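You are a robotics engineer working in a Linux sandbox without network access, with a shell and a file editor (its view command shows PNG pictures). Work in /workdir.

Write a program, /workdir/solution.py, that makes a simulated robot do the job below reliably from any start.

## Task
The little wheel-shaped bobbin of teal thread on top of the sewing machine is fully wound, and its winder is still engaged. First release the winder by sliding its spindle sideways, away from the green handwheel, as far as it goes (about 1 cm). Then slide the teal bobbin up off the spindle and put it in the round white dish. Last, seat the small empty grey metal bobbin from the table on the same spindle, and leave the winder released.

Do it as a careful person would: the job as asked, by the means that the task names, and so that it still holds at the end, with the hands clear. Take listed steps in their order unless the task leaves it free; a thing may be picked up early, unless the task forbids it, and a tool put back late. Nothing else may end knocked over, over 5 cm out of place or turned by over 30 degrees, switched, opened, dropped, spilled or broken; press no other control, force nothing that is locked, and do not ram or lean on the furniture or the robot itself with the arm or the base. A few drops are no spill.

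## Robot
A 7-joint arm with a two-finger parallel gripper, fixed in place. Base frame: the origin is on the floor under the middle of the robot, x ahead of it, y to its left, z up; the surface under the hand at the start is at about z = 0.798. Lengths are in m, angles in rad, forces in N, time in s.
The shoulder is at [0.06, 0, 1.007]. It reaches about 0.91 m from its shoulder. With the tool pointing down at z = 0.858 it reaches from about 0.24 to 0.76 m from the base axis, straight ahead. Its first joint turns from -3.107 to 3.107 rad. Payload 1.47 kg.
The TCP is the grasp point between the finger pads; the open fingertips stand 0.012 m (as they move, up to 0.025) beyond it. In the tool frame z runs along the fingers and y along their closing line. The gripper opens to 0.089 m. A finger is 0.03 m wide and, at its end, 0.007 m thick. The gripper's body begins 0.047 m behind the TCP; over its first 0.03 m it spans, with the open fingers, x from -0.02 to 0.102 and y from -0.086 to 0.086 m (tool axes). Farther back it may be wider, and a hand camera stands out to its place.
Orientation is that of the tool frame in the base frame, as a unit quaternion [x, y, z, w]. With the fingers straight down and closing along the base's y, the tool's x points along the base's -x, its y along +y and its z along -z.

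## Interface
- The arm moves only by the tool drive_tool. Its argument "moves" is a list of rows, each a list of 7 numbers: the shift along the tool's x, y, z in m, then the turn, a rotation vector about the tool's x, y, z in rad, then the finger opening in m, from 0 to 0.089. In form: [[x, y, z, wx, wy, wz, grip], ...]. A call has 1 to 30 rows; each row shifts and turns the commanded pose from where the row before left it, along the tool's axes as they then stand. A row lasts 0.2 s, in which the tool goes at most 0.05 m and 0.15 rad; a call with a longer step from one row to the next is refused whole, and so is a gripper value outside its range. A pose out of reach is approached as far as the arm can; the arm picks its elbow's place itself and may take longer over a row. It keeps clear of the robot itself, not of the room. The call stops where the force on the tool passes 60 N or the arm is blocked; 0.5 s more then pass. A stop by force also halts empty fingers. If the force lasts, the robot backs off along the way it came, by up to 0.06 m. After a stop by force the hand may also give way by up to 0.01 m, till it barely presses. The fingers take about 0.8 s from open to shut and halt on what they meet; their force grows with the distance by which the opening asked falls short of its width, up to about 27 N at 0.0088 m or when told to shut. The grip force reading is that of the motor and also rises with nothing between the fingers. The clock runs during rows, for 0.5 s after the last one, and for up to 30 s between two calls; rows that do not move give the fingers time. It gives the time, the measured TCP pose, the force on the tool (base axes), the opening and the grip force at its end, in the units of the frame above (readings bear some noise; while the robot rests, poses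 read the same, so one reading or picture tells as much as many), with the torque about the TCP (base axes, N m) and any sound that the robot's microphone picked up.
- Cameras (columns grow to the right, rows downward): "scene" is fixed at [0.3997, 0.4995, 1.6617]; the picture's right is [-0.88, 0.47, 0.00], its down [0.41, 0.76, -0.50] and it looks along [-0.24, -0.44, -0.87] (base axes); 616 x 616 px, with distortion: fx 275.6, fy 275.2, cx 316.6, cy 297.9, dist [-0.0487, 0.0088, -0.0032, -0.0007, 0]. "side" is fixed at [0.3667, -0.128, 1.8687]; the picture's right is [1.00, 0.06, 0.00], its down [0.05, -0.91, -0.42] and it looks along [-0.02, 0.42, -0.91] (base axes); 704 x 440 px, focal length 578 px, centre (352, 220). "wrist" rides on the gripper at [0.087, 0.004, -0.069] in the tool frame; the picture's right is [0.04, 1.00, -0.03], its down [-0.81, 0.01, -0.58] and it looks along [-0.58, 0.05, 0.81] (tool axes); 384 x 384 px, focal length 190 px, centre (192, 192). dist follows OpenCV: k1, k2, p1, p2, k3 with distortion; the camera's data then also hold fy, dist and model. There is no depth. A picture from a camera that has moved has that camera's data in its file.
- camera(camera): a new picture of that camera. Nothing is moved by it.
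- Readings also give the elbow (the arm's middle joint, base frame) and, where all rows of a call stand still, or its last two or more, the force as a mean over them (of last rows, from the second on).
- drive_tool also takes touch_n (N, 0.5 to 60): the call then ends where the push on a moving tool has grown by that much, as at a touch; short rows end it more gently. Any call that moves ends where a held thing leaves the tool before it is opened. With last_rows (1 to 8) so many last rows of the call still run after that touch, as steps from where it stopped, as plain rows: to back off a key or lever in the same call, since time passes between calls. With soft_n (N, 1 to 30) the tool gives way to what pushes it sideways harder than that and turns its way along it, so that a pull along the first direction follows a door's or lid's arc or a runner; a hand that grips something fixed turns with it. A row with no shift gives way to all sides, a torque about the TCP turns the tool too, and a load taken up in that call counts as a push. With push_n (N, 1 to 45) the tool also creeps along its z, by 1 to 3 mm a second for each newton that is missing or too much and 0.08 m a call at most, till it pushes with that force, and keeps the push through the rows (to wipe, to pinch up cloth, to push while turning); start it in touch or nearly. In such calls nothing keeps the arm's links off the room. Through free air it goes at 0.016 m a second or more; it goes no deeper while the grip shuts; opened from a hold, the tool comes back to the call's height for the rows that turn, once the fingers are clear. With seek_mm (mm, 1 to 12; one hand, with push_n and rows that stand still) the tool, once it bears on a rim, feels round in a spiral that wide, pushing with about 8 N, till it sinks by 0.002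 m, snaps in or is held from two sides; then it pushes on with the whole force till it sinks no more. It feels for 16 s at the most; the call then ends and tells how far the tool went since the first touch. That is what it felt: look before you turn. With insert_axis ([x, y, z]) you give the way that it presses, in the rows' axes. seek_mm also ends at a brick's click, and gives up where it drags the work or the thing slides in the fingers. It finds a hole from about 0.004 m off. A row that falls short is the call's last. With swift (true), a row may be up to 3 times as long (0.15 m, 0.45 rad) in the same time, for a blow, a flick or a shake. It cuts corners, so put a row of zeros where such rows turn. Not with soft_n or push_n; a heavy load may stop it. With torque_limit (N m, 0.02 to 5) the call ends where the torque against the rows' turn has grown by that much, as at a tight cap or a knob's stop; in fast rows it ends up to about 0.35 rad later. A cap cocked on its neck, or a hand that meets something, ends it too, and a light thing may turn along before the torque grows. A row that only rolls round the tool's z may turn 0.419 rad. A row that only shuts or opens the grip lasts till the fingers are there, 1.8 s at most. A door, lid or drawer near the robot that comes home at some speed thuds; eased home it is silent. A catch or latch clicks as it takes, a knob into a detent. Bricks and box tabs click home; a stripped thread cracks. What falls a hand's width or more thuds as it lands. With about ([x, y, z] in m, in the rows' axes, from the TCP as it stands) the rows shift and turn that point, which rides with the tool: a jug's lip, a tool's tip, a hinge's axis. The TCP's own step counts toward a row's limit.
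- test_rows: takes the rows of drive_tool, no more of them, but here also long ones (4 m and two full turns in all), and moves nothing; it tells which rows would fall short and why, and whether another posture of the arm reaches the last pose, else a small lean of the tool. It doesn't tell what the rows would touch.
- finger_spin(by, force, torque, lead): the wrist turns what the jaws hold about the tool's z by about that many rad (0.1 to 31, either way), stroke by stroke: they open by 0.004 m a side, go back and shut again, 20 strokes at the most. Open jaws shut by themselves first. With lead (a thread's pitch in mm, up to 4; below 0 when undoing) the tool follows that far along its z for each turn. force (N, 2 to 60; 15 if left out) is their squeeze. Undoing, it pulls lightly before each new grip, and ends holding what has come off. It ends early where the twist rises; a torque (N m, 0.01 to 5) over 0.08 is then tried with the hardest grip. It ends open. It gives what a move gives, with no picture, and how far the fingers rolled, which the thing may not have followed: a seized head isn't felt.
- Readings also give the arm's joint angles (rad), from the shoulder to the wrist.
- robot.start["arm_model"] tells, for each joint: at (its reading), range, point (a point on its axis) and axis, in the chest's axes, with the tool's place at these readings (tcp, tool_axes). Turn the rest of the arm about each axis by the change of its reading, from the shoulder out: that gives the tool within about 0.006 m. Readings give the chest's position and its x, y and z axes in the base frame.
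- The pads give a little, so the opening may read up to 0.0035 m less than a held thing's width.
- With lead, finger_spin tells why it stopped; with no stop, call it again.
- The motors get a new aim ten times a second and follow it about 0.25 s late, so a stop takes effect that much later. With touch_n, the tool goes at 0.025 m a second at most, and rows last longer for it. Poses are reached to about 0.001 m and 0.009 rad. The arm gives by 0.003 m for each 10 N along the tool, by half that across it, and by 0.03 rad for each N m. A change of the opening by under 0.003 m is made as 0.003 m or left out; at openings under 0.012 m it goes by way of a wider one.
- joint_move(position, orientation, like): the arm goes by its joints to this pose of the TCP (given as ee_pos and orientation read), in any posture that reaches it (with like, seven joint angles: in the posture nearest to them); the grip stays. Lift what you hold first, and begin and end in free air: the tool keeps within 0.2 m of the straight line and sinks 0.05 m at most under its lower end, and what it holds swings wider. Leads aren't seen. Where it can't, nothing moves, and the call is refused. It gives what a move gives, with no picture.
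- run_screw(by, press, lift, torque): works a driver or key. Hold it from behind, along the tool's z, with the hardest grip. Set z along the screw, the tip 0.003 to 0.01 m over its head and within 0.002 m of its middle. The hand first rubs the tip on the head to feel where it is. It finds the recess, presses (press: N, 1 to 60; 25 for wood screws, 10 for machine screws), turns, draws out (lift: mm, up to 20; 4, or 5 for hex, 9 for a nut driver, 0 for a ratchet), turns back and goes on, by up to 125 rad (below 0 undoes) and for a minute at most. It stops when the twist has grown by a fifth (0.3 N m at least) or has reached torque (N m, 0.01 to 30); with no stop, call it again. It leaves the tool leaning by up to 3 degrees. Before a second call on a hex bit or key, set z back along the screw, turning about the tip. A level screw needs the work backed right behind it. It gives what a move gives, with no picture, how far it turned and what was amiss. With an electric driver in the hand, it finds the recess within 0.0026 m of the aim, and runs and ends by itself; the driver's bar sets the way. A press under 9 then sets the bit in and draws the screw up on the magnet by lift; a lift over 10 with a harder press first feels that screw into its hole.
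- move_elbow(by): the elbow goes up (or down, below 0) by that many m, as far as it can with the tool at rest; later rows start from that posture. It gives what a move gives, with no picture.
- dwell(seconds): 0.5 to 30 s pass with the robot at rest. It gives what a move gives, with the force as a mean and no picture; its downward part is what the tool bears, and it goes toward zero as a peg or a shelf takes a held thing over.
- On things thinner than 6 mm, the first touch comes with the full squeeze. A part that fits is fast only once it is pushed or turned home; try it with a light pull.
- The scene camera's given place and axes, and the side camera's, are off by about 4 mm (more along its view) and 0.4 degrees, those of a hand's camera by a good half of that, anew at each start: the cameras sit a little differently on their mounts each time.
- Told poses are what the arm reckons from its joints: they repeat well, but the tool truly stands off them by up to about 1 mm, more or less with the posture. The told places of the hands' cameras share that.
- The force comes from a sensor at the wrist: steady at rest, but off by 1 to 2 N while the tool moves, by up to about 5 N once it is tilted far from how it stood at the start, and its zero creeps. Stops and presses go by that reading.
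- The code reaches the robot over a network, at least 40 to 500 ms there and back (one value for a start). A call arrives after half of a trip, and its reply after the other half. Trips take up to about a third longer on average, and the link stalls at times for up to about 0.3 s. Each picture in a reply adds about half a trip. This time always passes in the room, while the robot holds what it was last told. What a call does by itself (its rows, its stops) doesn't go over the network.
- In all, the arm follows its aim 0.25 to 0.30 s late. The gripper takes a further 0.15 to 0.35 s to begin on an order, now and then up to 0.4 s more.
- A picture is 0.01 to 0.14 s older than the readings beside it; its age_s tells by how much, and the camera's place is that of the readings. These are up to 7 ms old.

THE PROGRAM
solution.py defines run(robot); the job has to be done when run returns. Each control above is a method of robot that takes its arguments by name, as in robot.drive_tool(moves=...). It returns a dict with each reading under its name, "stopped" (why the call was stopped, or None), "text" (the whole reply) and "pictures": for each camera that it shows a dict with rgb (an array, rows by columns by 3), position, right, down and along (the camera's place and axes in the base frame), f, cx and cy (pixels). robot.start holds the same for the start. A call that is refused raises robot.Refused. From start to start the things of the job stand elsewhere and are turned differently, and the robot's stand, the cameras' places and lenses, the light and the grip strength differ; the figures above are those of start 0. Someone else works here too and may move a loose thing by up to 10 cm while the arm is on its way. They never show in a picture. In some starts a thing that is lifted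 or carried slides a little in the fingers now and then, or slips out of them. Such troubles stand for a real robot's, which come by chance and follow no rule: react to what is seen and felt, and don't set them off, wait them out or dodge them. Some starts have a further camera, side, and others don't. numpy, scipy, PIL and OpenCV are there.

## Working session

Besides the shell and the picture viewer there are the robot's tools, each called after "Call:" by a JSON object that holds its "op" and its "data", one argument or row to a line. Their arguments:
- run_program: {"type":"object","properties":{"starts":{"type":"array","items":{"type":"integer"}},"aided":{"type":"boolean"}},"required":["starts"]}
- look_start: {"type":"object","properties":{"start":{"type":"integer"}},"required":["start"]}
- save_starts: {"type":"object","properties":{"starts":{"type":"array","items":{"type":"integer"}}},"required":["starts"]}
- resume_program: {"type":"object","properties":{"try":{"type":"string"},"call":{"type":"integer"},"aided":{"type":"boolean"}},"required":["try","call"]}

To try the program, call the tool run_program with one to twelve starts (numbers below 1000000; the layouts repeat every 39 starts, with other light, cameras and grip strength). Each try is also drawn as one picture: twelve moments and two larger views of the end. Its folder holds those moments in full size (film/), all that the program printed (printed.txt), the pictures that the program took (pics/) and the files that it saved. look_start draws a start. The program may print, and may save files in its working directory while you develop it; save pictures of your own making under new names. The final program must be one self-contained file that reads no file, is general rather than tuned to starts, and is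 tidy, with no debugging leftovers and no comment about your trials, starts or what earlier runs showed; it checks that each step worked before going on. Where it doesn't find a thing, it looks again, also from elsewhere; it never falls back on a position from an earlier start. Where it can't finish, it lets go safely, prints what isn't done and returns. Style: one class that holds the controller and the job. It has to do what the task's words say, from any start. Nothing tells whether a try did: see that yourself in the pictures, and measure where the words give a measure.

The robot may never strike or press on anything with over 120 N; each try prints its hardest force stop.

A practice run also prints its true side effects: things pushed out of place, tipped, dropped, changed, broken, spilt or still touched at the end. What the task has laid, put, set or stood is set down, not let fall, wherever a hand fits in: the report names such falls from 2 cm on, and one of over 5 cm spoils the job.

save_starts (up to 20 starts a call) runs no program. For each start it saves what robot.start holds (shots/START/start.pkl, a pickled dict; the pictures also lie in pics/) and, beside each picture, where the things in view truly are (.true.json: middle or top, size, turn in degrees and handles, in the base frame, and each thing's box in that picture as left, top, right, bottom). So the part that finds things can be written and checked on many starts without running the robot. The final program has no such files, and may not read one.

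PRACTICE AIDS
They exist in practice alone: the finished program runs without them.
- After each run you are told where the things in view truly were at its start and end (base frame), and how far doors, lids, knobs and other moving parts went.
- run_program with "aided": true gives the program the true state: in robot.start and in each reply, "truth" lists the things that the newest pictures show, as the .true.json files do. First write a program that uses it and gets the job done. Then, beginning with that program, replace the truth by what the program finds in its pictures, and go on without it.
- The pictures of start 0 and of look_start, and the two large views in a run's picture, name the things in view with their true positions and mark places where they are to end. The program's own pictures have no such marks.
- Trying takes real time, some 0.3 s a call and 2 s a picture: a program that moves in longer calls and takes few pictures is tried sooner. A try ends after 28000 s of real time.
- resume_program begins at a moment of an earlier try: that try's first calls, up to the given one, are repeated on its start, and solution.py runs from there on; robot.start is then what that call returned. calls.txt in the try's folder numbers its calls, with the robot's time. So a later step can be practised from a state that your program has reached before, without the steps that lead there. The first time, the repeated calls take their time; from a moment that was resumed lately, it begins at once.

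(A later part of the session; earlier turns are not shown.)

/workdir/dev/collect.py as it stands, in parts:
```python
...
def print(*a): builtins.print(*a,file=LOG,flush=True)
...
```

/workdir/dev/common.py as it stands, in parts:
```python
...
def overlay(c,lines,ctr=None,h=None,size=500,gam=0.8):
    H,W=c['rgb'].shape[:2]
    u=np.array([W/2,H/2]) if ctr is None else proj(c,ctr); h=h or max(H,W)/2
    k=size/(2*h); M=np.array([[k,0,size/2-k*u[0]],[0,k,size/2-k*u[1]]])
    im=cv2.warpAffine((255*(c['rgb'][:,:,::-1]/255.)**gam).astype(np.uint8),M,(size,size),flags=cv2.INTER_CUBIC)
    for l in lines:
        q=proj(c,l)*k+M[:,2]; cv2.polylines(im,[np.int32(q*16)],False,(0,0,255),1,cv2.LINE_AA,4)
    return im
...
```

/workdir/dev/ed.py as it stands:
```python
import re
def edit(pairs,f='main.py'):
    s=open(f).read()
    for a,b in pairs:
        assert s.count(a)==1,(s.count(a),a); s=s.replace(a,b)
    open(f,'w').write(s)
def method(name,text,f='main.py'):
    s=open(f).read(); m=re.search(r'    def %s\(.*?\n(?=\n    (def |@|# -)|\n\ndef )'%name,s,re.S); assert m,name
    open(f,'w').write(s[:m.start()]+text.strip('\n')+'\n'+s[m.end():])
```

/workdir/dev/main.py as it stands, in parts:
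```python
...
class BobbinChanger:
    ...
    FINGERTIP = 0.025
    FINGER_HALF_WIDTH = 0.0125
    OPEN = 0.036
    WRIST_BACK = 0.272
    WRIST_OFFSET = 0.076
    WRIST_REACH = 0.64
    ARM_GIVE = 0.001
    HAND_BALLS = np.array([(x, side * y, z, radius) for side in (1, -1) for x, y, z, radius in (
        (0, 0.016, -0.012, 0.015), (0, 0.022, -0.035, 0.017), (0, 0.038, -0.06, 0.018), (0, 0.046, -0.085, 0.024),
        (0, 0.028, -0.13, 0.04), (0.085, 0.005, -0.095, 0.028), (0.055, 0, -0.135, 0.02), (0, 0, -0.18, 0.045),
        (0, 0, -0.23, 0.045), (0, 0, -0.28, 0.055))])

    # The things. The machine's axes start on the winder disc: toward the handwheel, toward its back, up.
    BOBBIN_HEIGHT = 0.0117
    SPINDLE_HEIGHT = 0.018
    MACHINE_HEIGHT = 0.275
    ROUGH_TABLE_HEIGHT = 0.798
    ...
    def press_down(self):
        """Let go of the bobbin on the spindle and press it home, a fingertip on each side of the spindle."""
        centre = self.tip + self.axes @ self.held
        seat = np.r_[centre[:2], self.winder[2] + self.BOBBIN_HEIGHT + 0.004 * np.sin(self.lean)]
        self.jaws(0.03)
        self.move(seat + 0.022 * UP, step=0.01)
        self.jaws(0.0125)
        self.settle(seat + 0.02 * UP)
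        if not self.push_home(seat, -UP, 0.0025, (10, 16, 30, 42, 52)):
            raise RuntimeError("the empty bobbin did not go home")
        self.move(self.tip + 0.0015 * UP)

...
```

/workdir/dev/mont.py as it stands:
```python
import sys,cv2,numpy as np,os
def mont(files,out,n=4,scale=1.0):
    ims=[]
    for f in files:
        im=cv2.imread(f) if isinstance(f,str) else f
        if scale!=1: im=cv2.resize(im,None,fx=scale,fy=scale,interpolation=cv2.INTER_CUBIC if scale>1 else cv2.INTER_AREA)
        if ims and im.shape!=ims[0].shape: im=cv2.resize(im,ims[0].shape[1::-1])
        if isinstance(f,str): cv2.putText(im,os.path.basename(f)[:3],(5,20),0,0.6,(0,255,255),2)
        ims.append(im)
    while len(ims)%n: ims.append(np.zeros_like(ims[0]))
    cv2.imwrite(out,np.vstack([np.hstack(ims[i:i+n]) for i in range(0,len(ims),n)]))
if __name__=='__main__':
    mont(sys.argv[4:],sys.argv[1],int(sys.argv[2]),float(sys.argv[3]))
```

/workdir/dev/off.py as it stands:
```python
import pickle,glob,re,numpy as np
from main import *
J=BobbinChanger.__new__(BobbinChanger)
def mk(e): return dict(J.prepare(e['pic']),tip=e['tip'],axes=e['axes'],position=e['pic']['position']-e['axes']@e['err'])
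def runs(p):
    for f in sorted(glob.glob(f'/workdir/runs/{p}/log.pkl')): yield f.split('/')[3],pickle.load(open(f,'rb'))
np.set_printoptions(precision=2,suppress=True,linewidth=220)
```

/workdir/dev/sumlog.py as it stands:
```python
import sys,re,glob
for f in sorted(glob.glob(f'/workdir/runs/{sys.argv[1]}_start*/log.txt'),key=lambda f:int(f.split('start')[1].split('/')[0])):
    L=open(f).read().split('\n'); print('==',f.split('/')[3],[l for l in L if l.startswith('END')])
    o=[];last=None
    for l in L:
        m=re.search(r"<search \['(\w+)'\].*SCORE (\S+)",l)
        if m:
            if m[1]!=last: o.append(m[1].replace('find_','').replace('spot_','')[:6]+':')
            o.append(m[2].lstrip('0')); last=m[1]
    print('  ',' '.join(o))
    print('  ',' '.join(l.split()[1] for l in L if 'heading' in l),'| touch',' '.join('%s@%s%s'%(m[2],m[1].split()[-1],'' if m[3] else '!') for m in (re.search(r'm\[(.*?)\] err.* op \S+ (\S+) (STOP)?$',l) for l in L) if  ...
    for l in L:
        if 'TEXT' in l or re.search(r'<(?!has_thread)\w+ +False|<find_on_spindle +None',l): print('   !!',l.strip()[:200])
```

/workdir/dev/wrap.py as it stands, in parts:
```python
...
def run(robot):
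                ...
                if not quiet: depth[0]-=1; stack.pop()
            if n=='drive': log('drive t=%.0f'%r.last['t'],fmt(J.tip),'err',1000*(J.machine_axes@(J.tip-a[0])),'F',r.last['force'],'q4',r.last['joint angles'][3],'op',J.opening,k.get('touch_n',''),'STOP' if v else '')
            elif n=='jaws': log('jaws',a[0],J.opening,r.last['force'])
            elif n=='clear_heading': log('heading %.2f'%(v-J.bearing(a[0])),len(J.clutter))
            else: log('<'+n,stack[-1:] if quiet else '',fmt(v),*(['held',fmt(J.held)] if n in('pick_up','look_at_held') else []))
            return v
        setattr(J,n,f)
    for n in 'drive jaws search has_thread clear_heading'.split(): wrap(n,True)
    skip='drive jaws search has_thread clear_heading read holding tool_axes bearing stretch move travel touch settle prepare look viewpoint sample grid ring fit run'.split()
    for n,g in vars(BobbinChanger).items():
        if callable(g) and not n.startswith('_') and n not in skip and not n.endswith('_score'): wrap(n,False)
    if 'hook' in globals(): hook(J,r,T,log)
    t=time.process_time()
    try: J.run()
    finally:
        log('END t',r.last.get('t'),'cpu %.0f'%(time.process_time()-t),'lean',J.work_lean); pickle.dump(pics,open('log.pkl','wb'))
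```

View /workdir/dev/a.png

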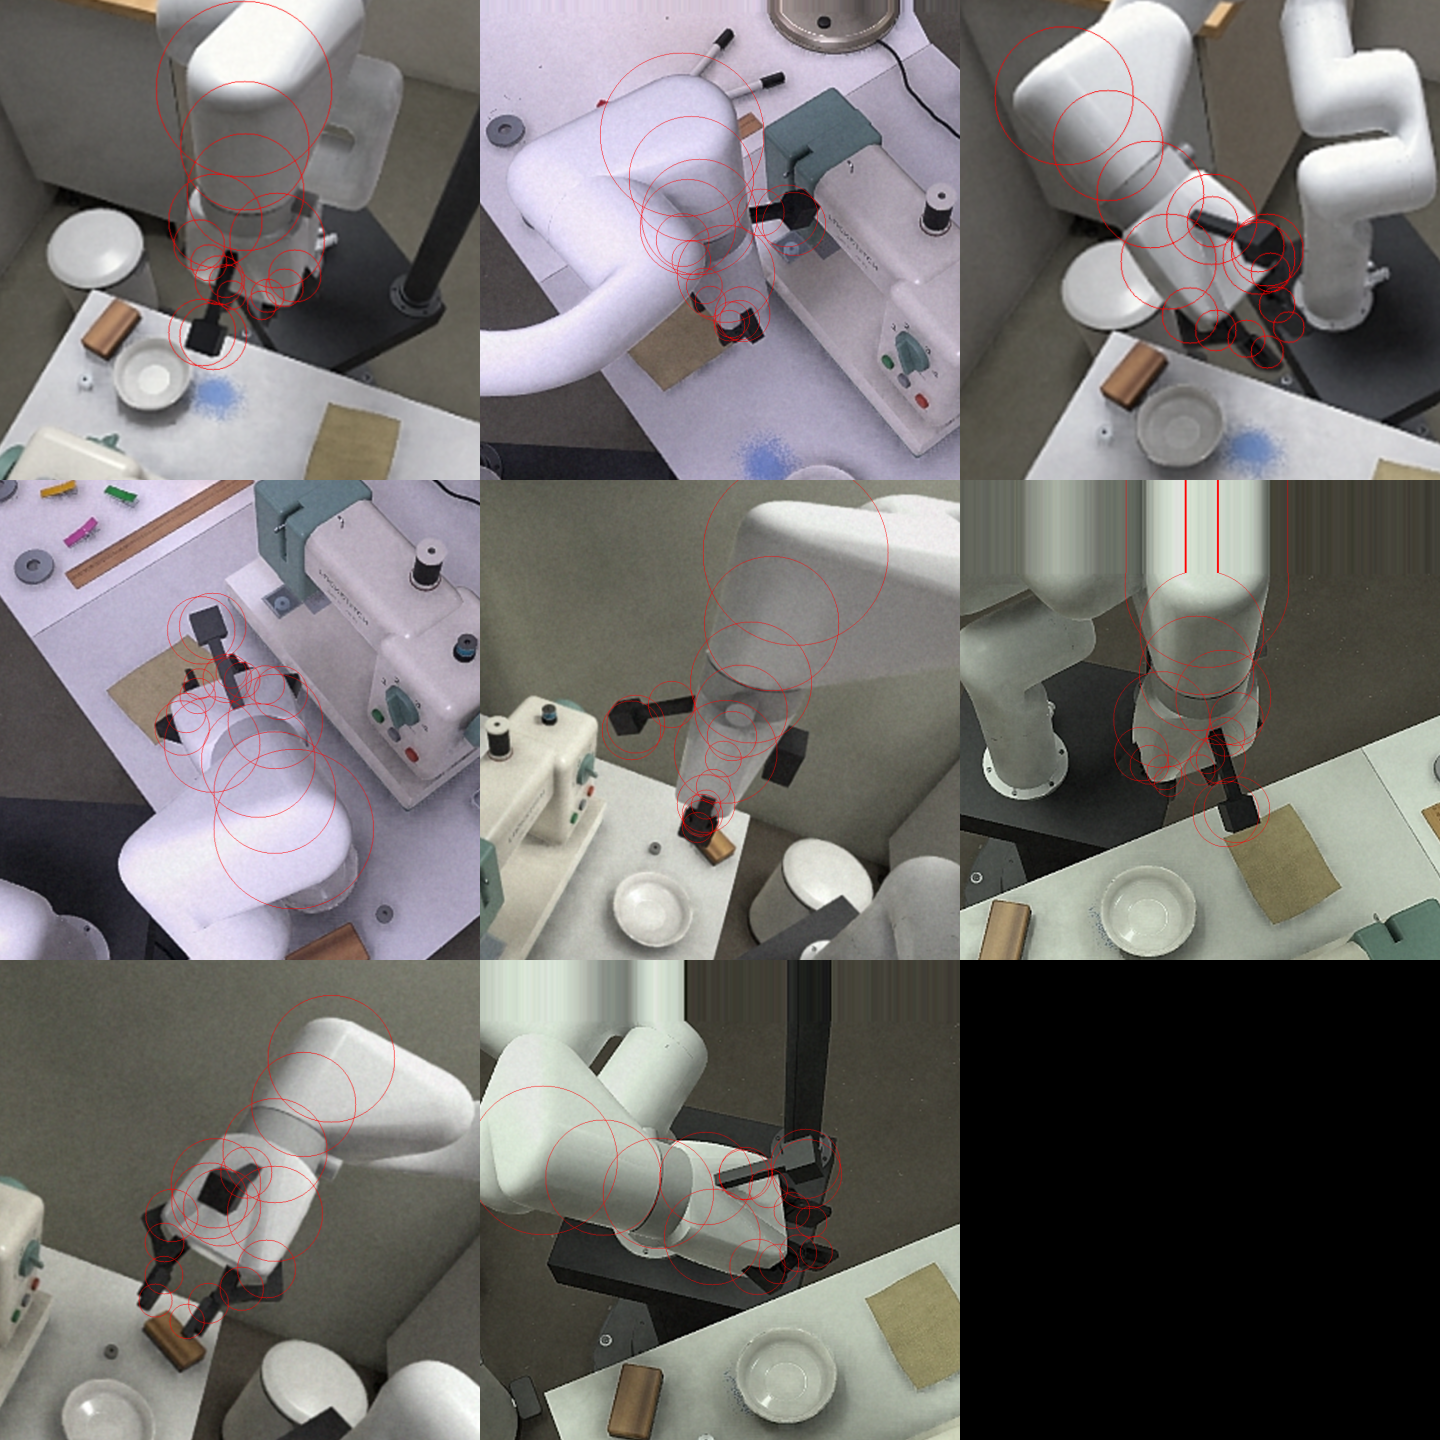

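```bash
cd /workdir/dev && cat > t12.py <<'EOF'
from off import *
import common
from mont import mont
ims=[]
for n,L in runs('018*'):
    k=0
    for i,e in enumerate(L):
        t=e['T']['empty bobbin']
        if t['tilt']==90 and k<4:
            if k==0: print(n,i,t)
            c=np.array(t['centre']); d=np.linalg.norm(c-e['pic']['position'])
            im=common.overlay(e['pic'],[],c,190*0.06/d,300); cv2.putText(im,f"{i} {d:.2f}",(5,20),0,0.6,(0,255,255),2); ims.append(im); k+=1
mont(ims,'a.png',4,1)
EOF
python3 t12.py; python3 sumlog.py 018 | cut -c1-300 | grep -v "pick_up  False" | head -30; grep -h -o "q4 [-0-9.]*" ../runs/018*/log.txt | sort -k2 -n | head -3
```

```text
018_start0 52 {'name': 'empty bobbin', 'centre': [0.617, 0.13, 0.809], 'size': [0.021, 0.021, 0.012], 'yaw': 4.0, 'tilt': 90, 'foot_top_z': [0.798, 0.819]}
018_start41 16 {'name': 'empty bobbin', 'centre': [0.378, 0.245, 0.806], 'size': [0.021, 0.021, 0.012], 'yaw': 90.0, 'tilt': 90, 'foot_top_z': [0.795, 0.816]}
018_start43 33 {'name': 'empty bobbin', 'centre': [0.38, 0.18, 0.805], 'size': [0.021, 0.021, 0.012], 'yaw': -30.0, 'tilt': 90, 'foot_top_z': [0.792, 0.819]}
== 018_start0 ['END t 545.5 cpu 23 lean 0.0']
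   machin: 2.14 2.03 on_spi: .65 .60 calibr: 4.49 on_spi: .55 dish: .64 fetch: .48 pick_u: .43 .54 .04 fetch: .39 pick_u: .46 .39 .48 .56 fetch: .51 pick_u: .54 .60 .46 .48 fetch: .52 pick_u: .51 .53 .53 .52 fetch: .46 pick_u: .44 .55 .52 .56 fetch: .46 pick_u: .45 .55 .52 .51 fetch: .49 pick_u: .50
   -0.10 0.60 -0.70 0.00 -0.20 -0.10 0.00 0.20 0.00 -0.40 0.10 0.00 -0.30 | touch 2.5@-274.8 2.5@-274.8 2.5@-274.8 2.5@-274.9 2.5@-275. 2.5@-274.9 2.5@-274.9 2.5@-4.5 2.5@-4.8 | [' None', ' [ -1.9   0.3 -10.9]', ' [ -0.6   0.1 -10.5]', ' [ -1.4  -0.1 -10.6]', ' [ -2.7   0.2 -10.6]', ' [ -1.7  -0.3 -
   !! <in_reach  False
   !! <in_reach  False
   !! <in_reach  False
   !! <in_reach  False
   !! <in_reach  False
   !! <in_reach  False
   !! <in_reach  False
   !! <in_reach  False
   !! <in_reach  False
   !! <in_reach  False
   !! <in_reach  False
   !! <in_reach  False
   !! <in_reach  False
   !! <in_reach  False
   !! <in_reach  False
   !! <in_reach  False
   !! <in_reach  False
   !! <in_reach  False
   !! <in_reach  False
   !! <in_reach  False
   !! <in_reach  False
   !! <in_reach  False
   !! <in_reach  False
   !! <in_reach  False
   !! <in_reach  False
   !! <in_reach  False
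   !! <in_reach  False
q4 0.723
q4 0.723
q4 0.724
```

View /workdir/dev/a.png

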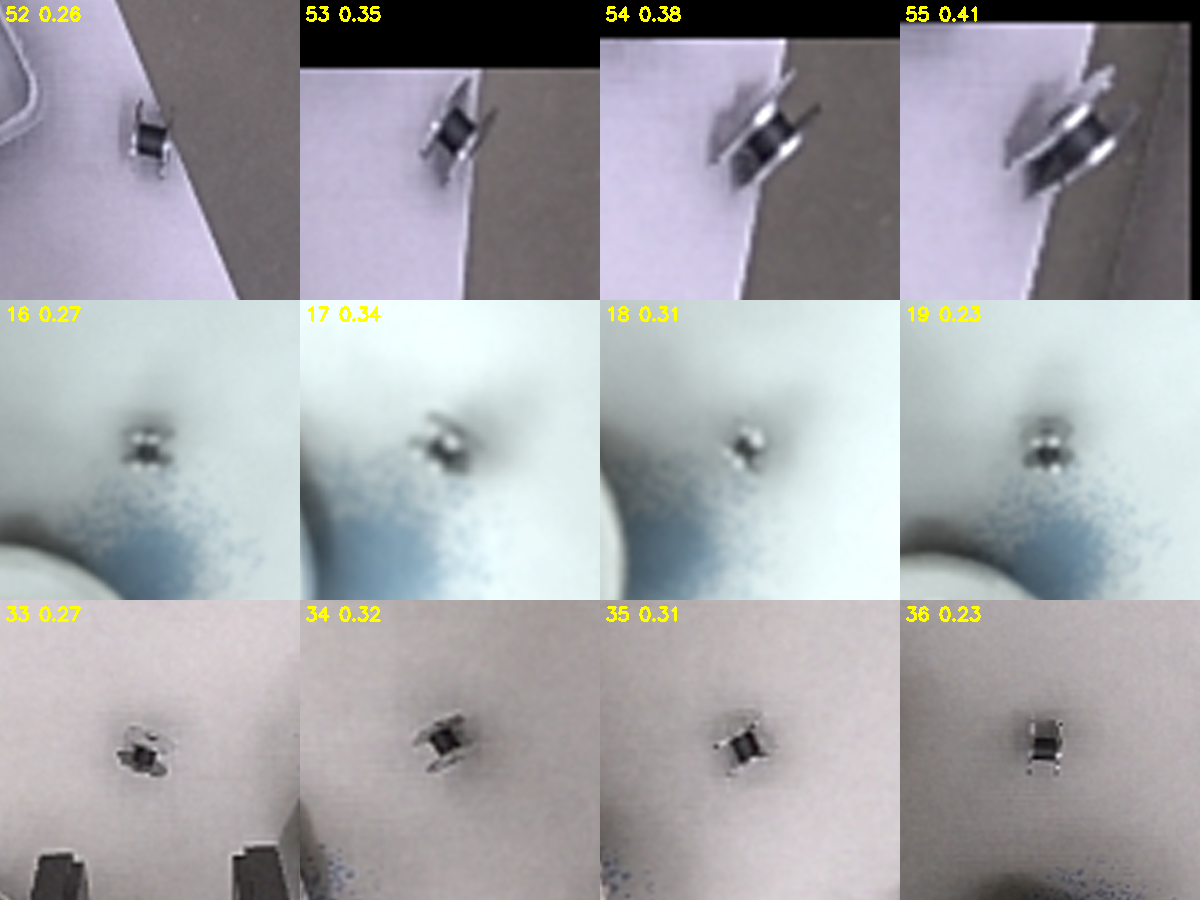

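```bash
cd /workdir/dev && grep -n -B12 -A8 "left the tool" ../runs/014_start21/log.txt | cut -c1-150; grep -l "left the tool" ../runs/*/log.txt ../runs/*/printed.txt; python3 - <<'EOF'
from ed import *
edit([("bearing stretch move","bearing attitude in_reach lean_in_reach crowding move")],'wrap.py')
edit([("(0, 0.022, -0.035, 0.017), (0, 0.038, -0.06, 0.018), (0, 0.046, -0.085, 0.024)","(0, 0.025, -0.035, 0.017), (0, 0.04, -0.06, 0.018), (0, 0.05, -0.083, 0.024)")])
EOF
cat main.py wrap.py > ../solution.py
```

```text
71-  drive t=57 m[-108.3 -240.1   74.2] err [ 0.9  0.  -0.2] F [0.0, -0.5, -0.3] op 0.0204  
72-  drive t=60 m[-146.9 -169.5   75.8] err [-0.6 -0.4  1.5] F [0.1, -0.2, 0.5] op 0.0204  
73-  drive t=63 m[-145.8 -168.1 -138.4] err [ 0.6  1.  -0.7] F [0.0, -0.6, -0.3] op 0.0204  
74-  PIC 9 ('b', 'm[-143.9 -169.4 -142. ]', 1) ('e', 'm[ -26.1 -277.2 -269. ]', 0) 0.0
75-  >spot_dish . m[-146.3 -169.1 -267.7] 0.02 0.0015 0.33
76-   <search ['spot_dish'] m[-149.1 -170.3 -267.7   -1.3] SCORE 0.60
77-  <spot_dish  True
78-  drive t=65 m[-148.8 -171.  -218.2] err [ 0.3 -0.7 -0.5] F [-0.4, -0.3, 0.1] op 0.0204  
79-  PIC 10 ('b', 'm[-147.  -171.3 -221. ]', 1) ('e', 'm[ -26.1 -277.2 -269. ]', 0) 0.0
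80-  >spot_dish . m[-149.1 -170.3 -267.7] 0.02 0.0015 0.27
81-   <search ['spot_dish'] m[-149.7 -170.5 -267.7   -2. ] SCORE 0.48
82-  <spot_dish  True
83:  TEXT stopped in row 2: the held thing left the tool; the commanded pose is now the measured one []
84-  drive t=66 m[-149.3 -170.1 -250.6] err [0.4 0.4 1.1] F [0.1, -0.3, 0.4] op 0.0  STOP
85-  jaws 0 0.0 [0.1, -0.4, 0.4]
86-  drive t=68 m[-149.8 -171.  -251.9] err [-0.1 -0.5 -0.2] F [0.2, -0.4, 0.2] op 0.0  
87-  drive t=71 m[-150.  -170.7 -256.7] err [-0.3 -0.2 23. ] F [-0.4, -0.3, 1.0] op 0.0 2.5 STOP
88-  PIC 11 ('b', 'm[-139.6 -161.6 -262. ]', 0) ('e', 'm[ -26.1 -277.2 -269. ]', 0) 0.0
89-  >spot_dish . m[-149.7 -170.5 -267.7] 0.015 0.001 0.2
90-   <search ['spot_dish'] m[-146.3 -171.4 -267.7   -1.7] SCORE 0.57
91-  <spot_dish  True
../runs/014_start21/log.txt
```

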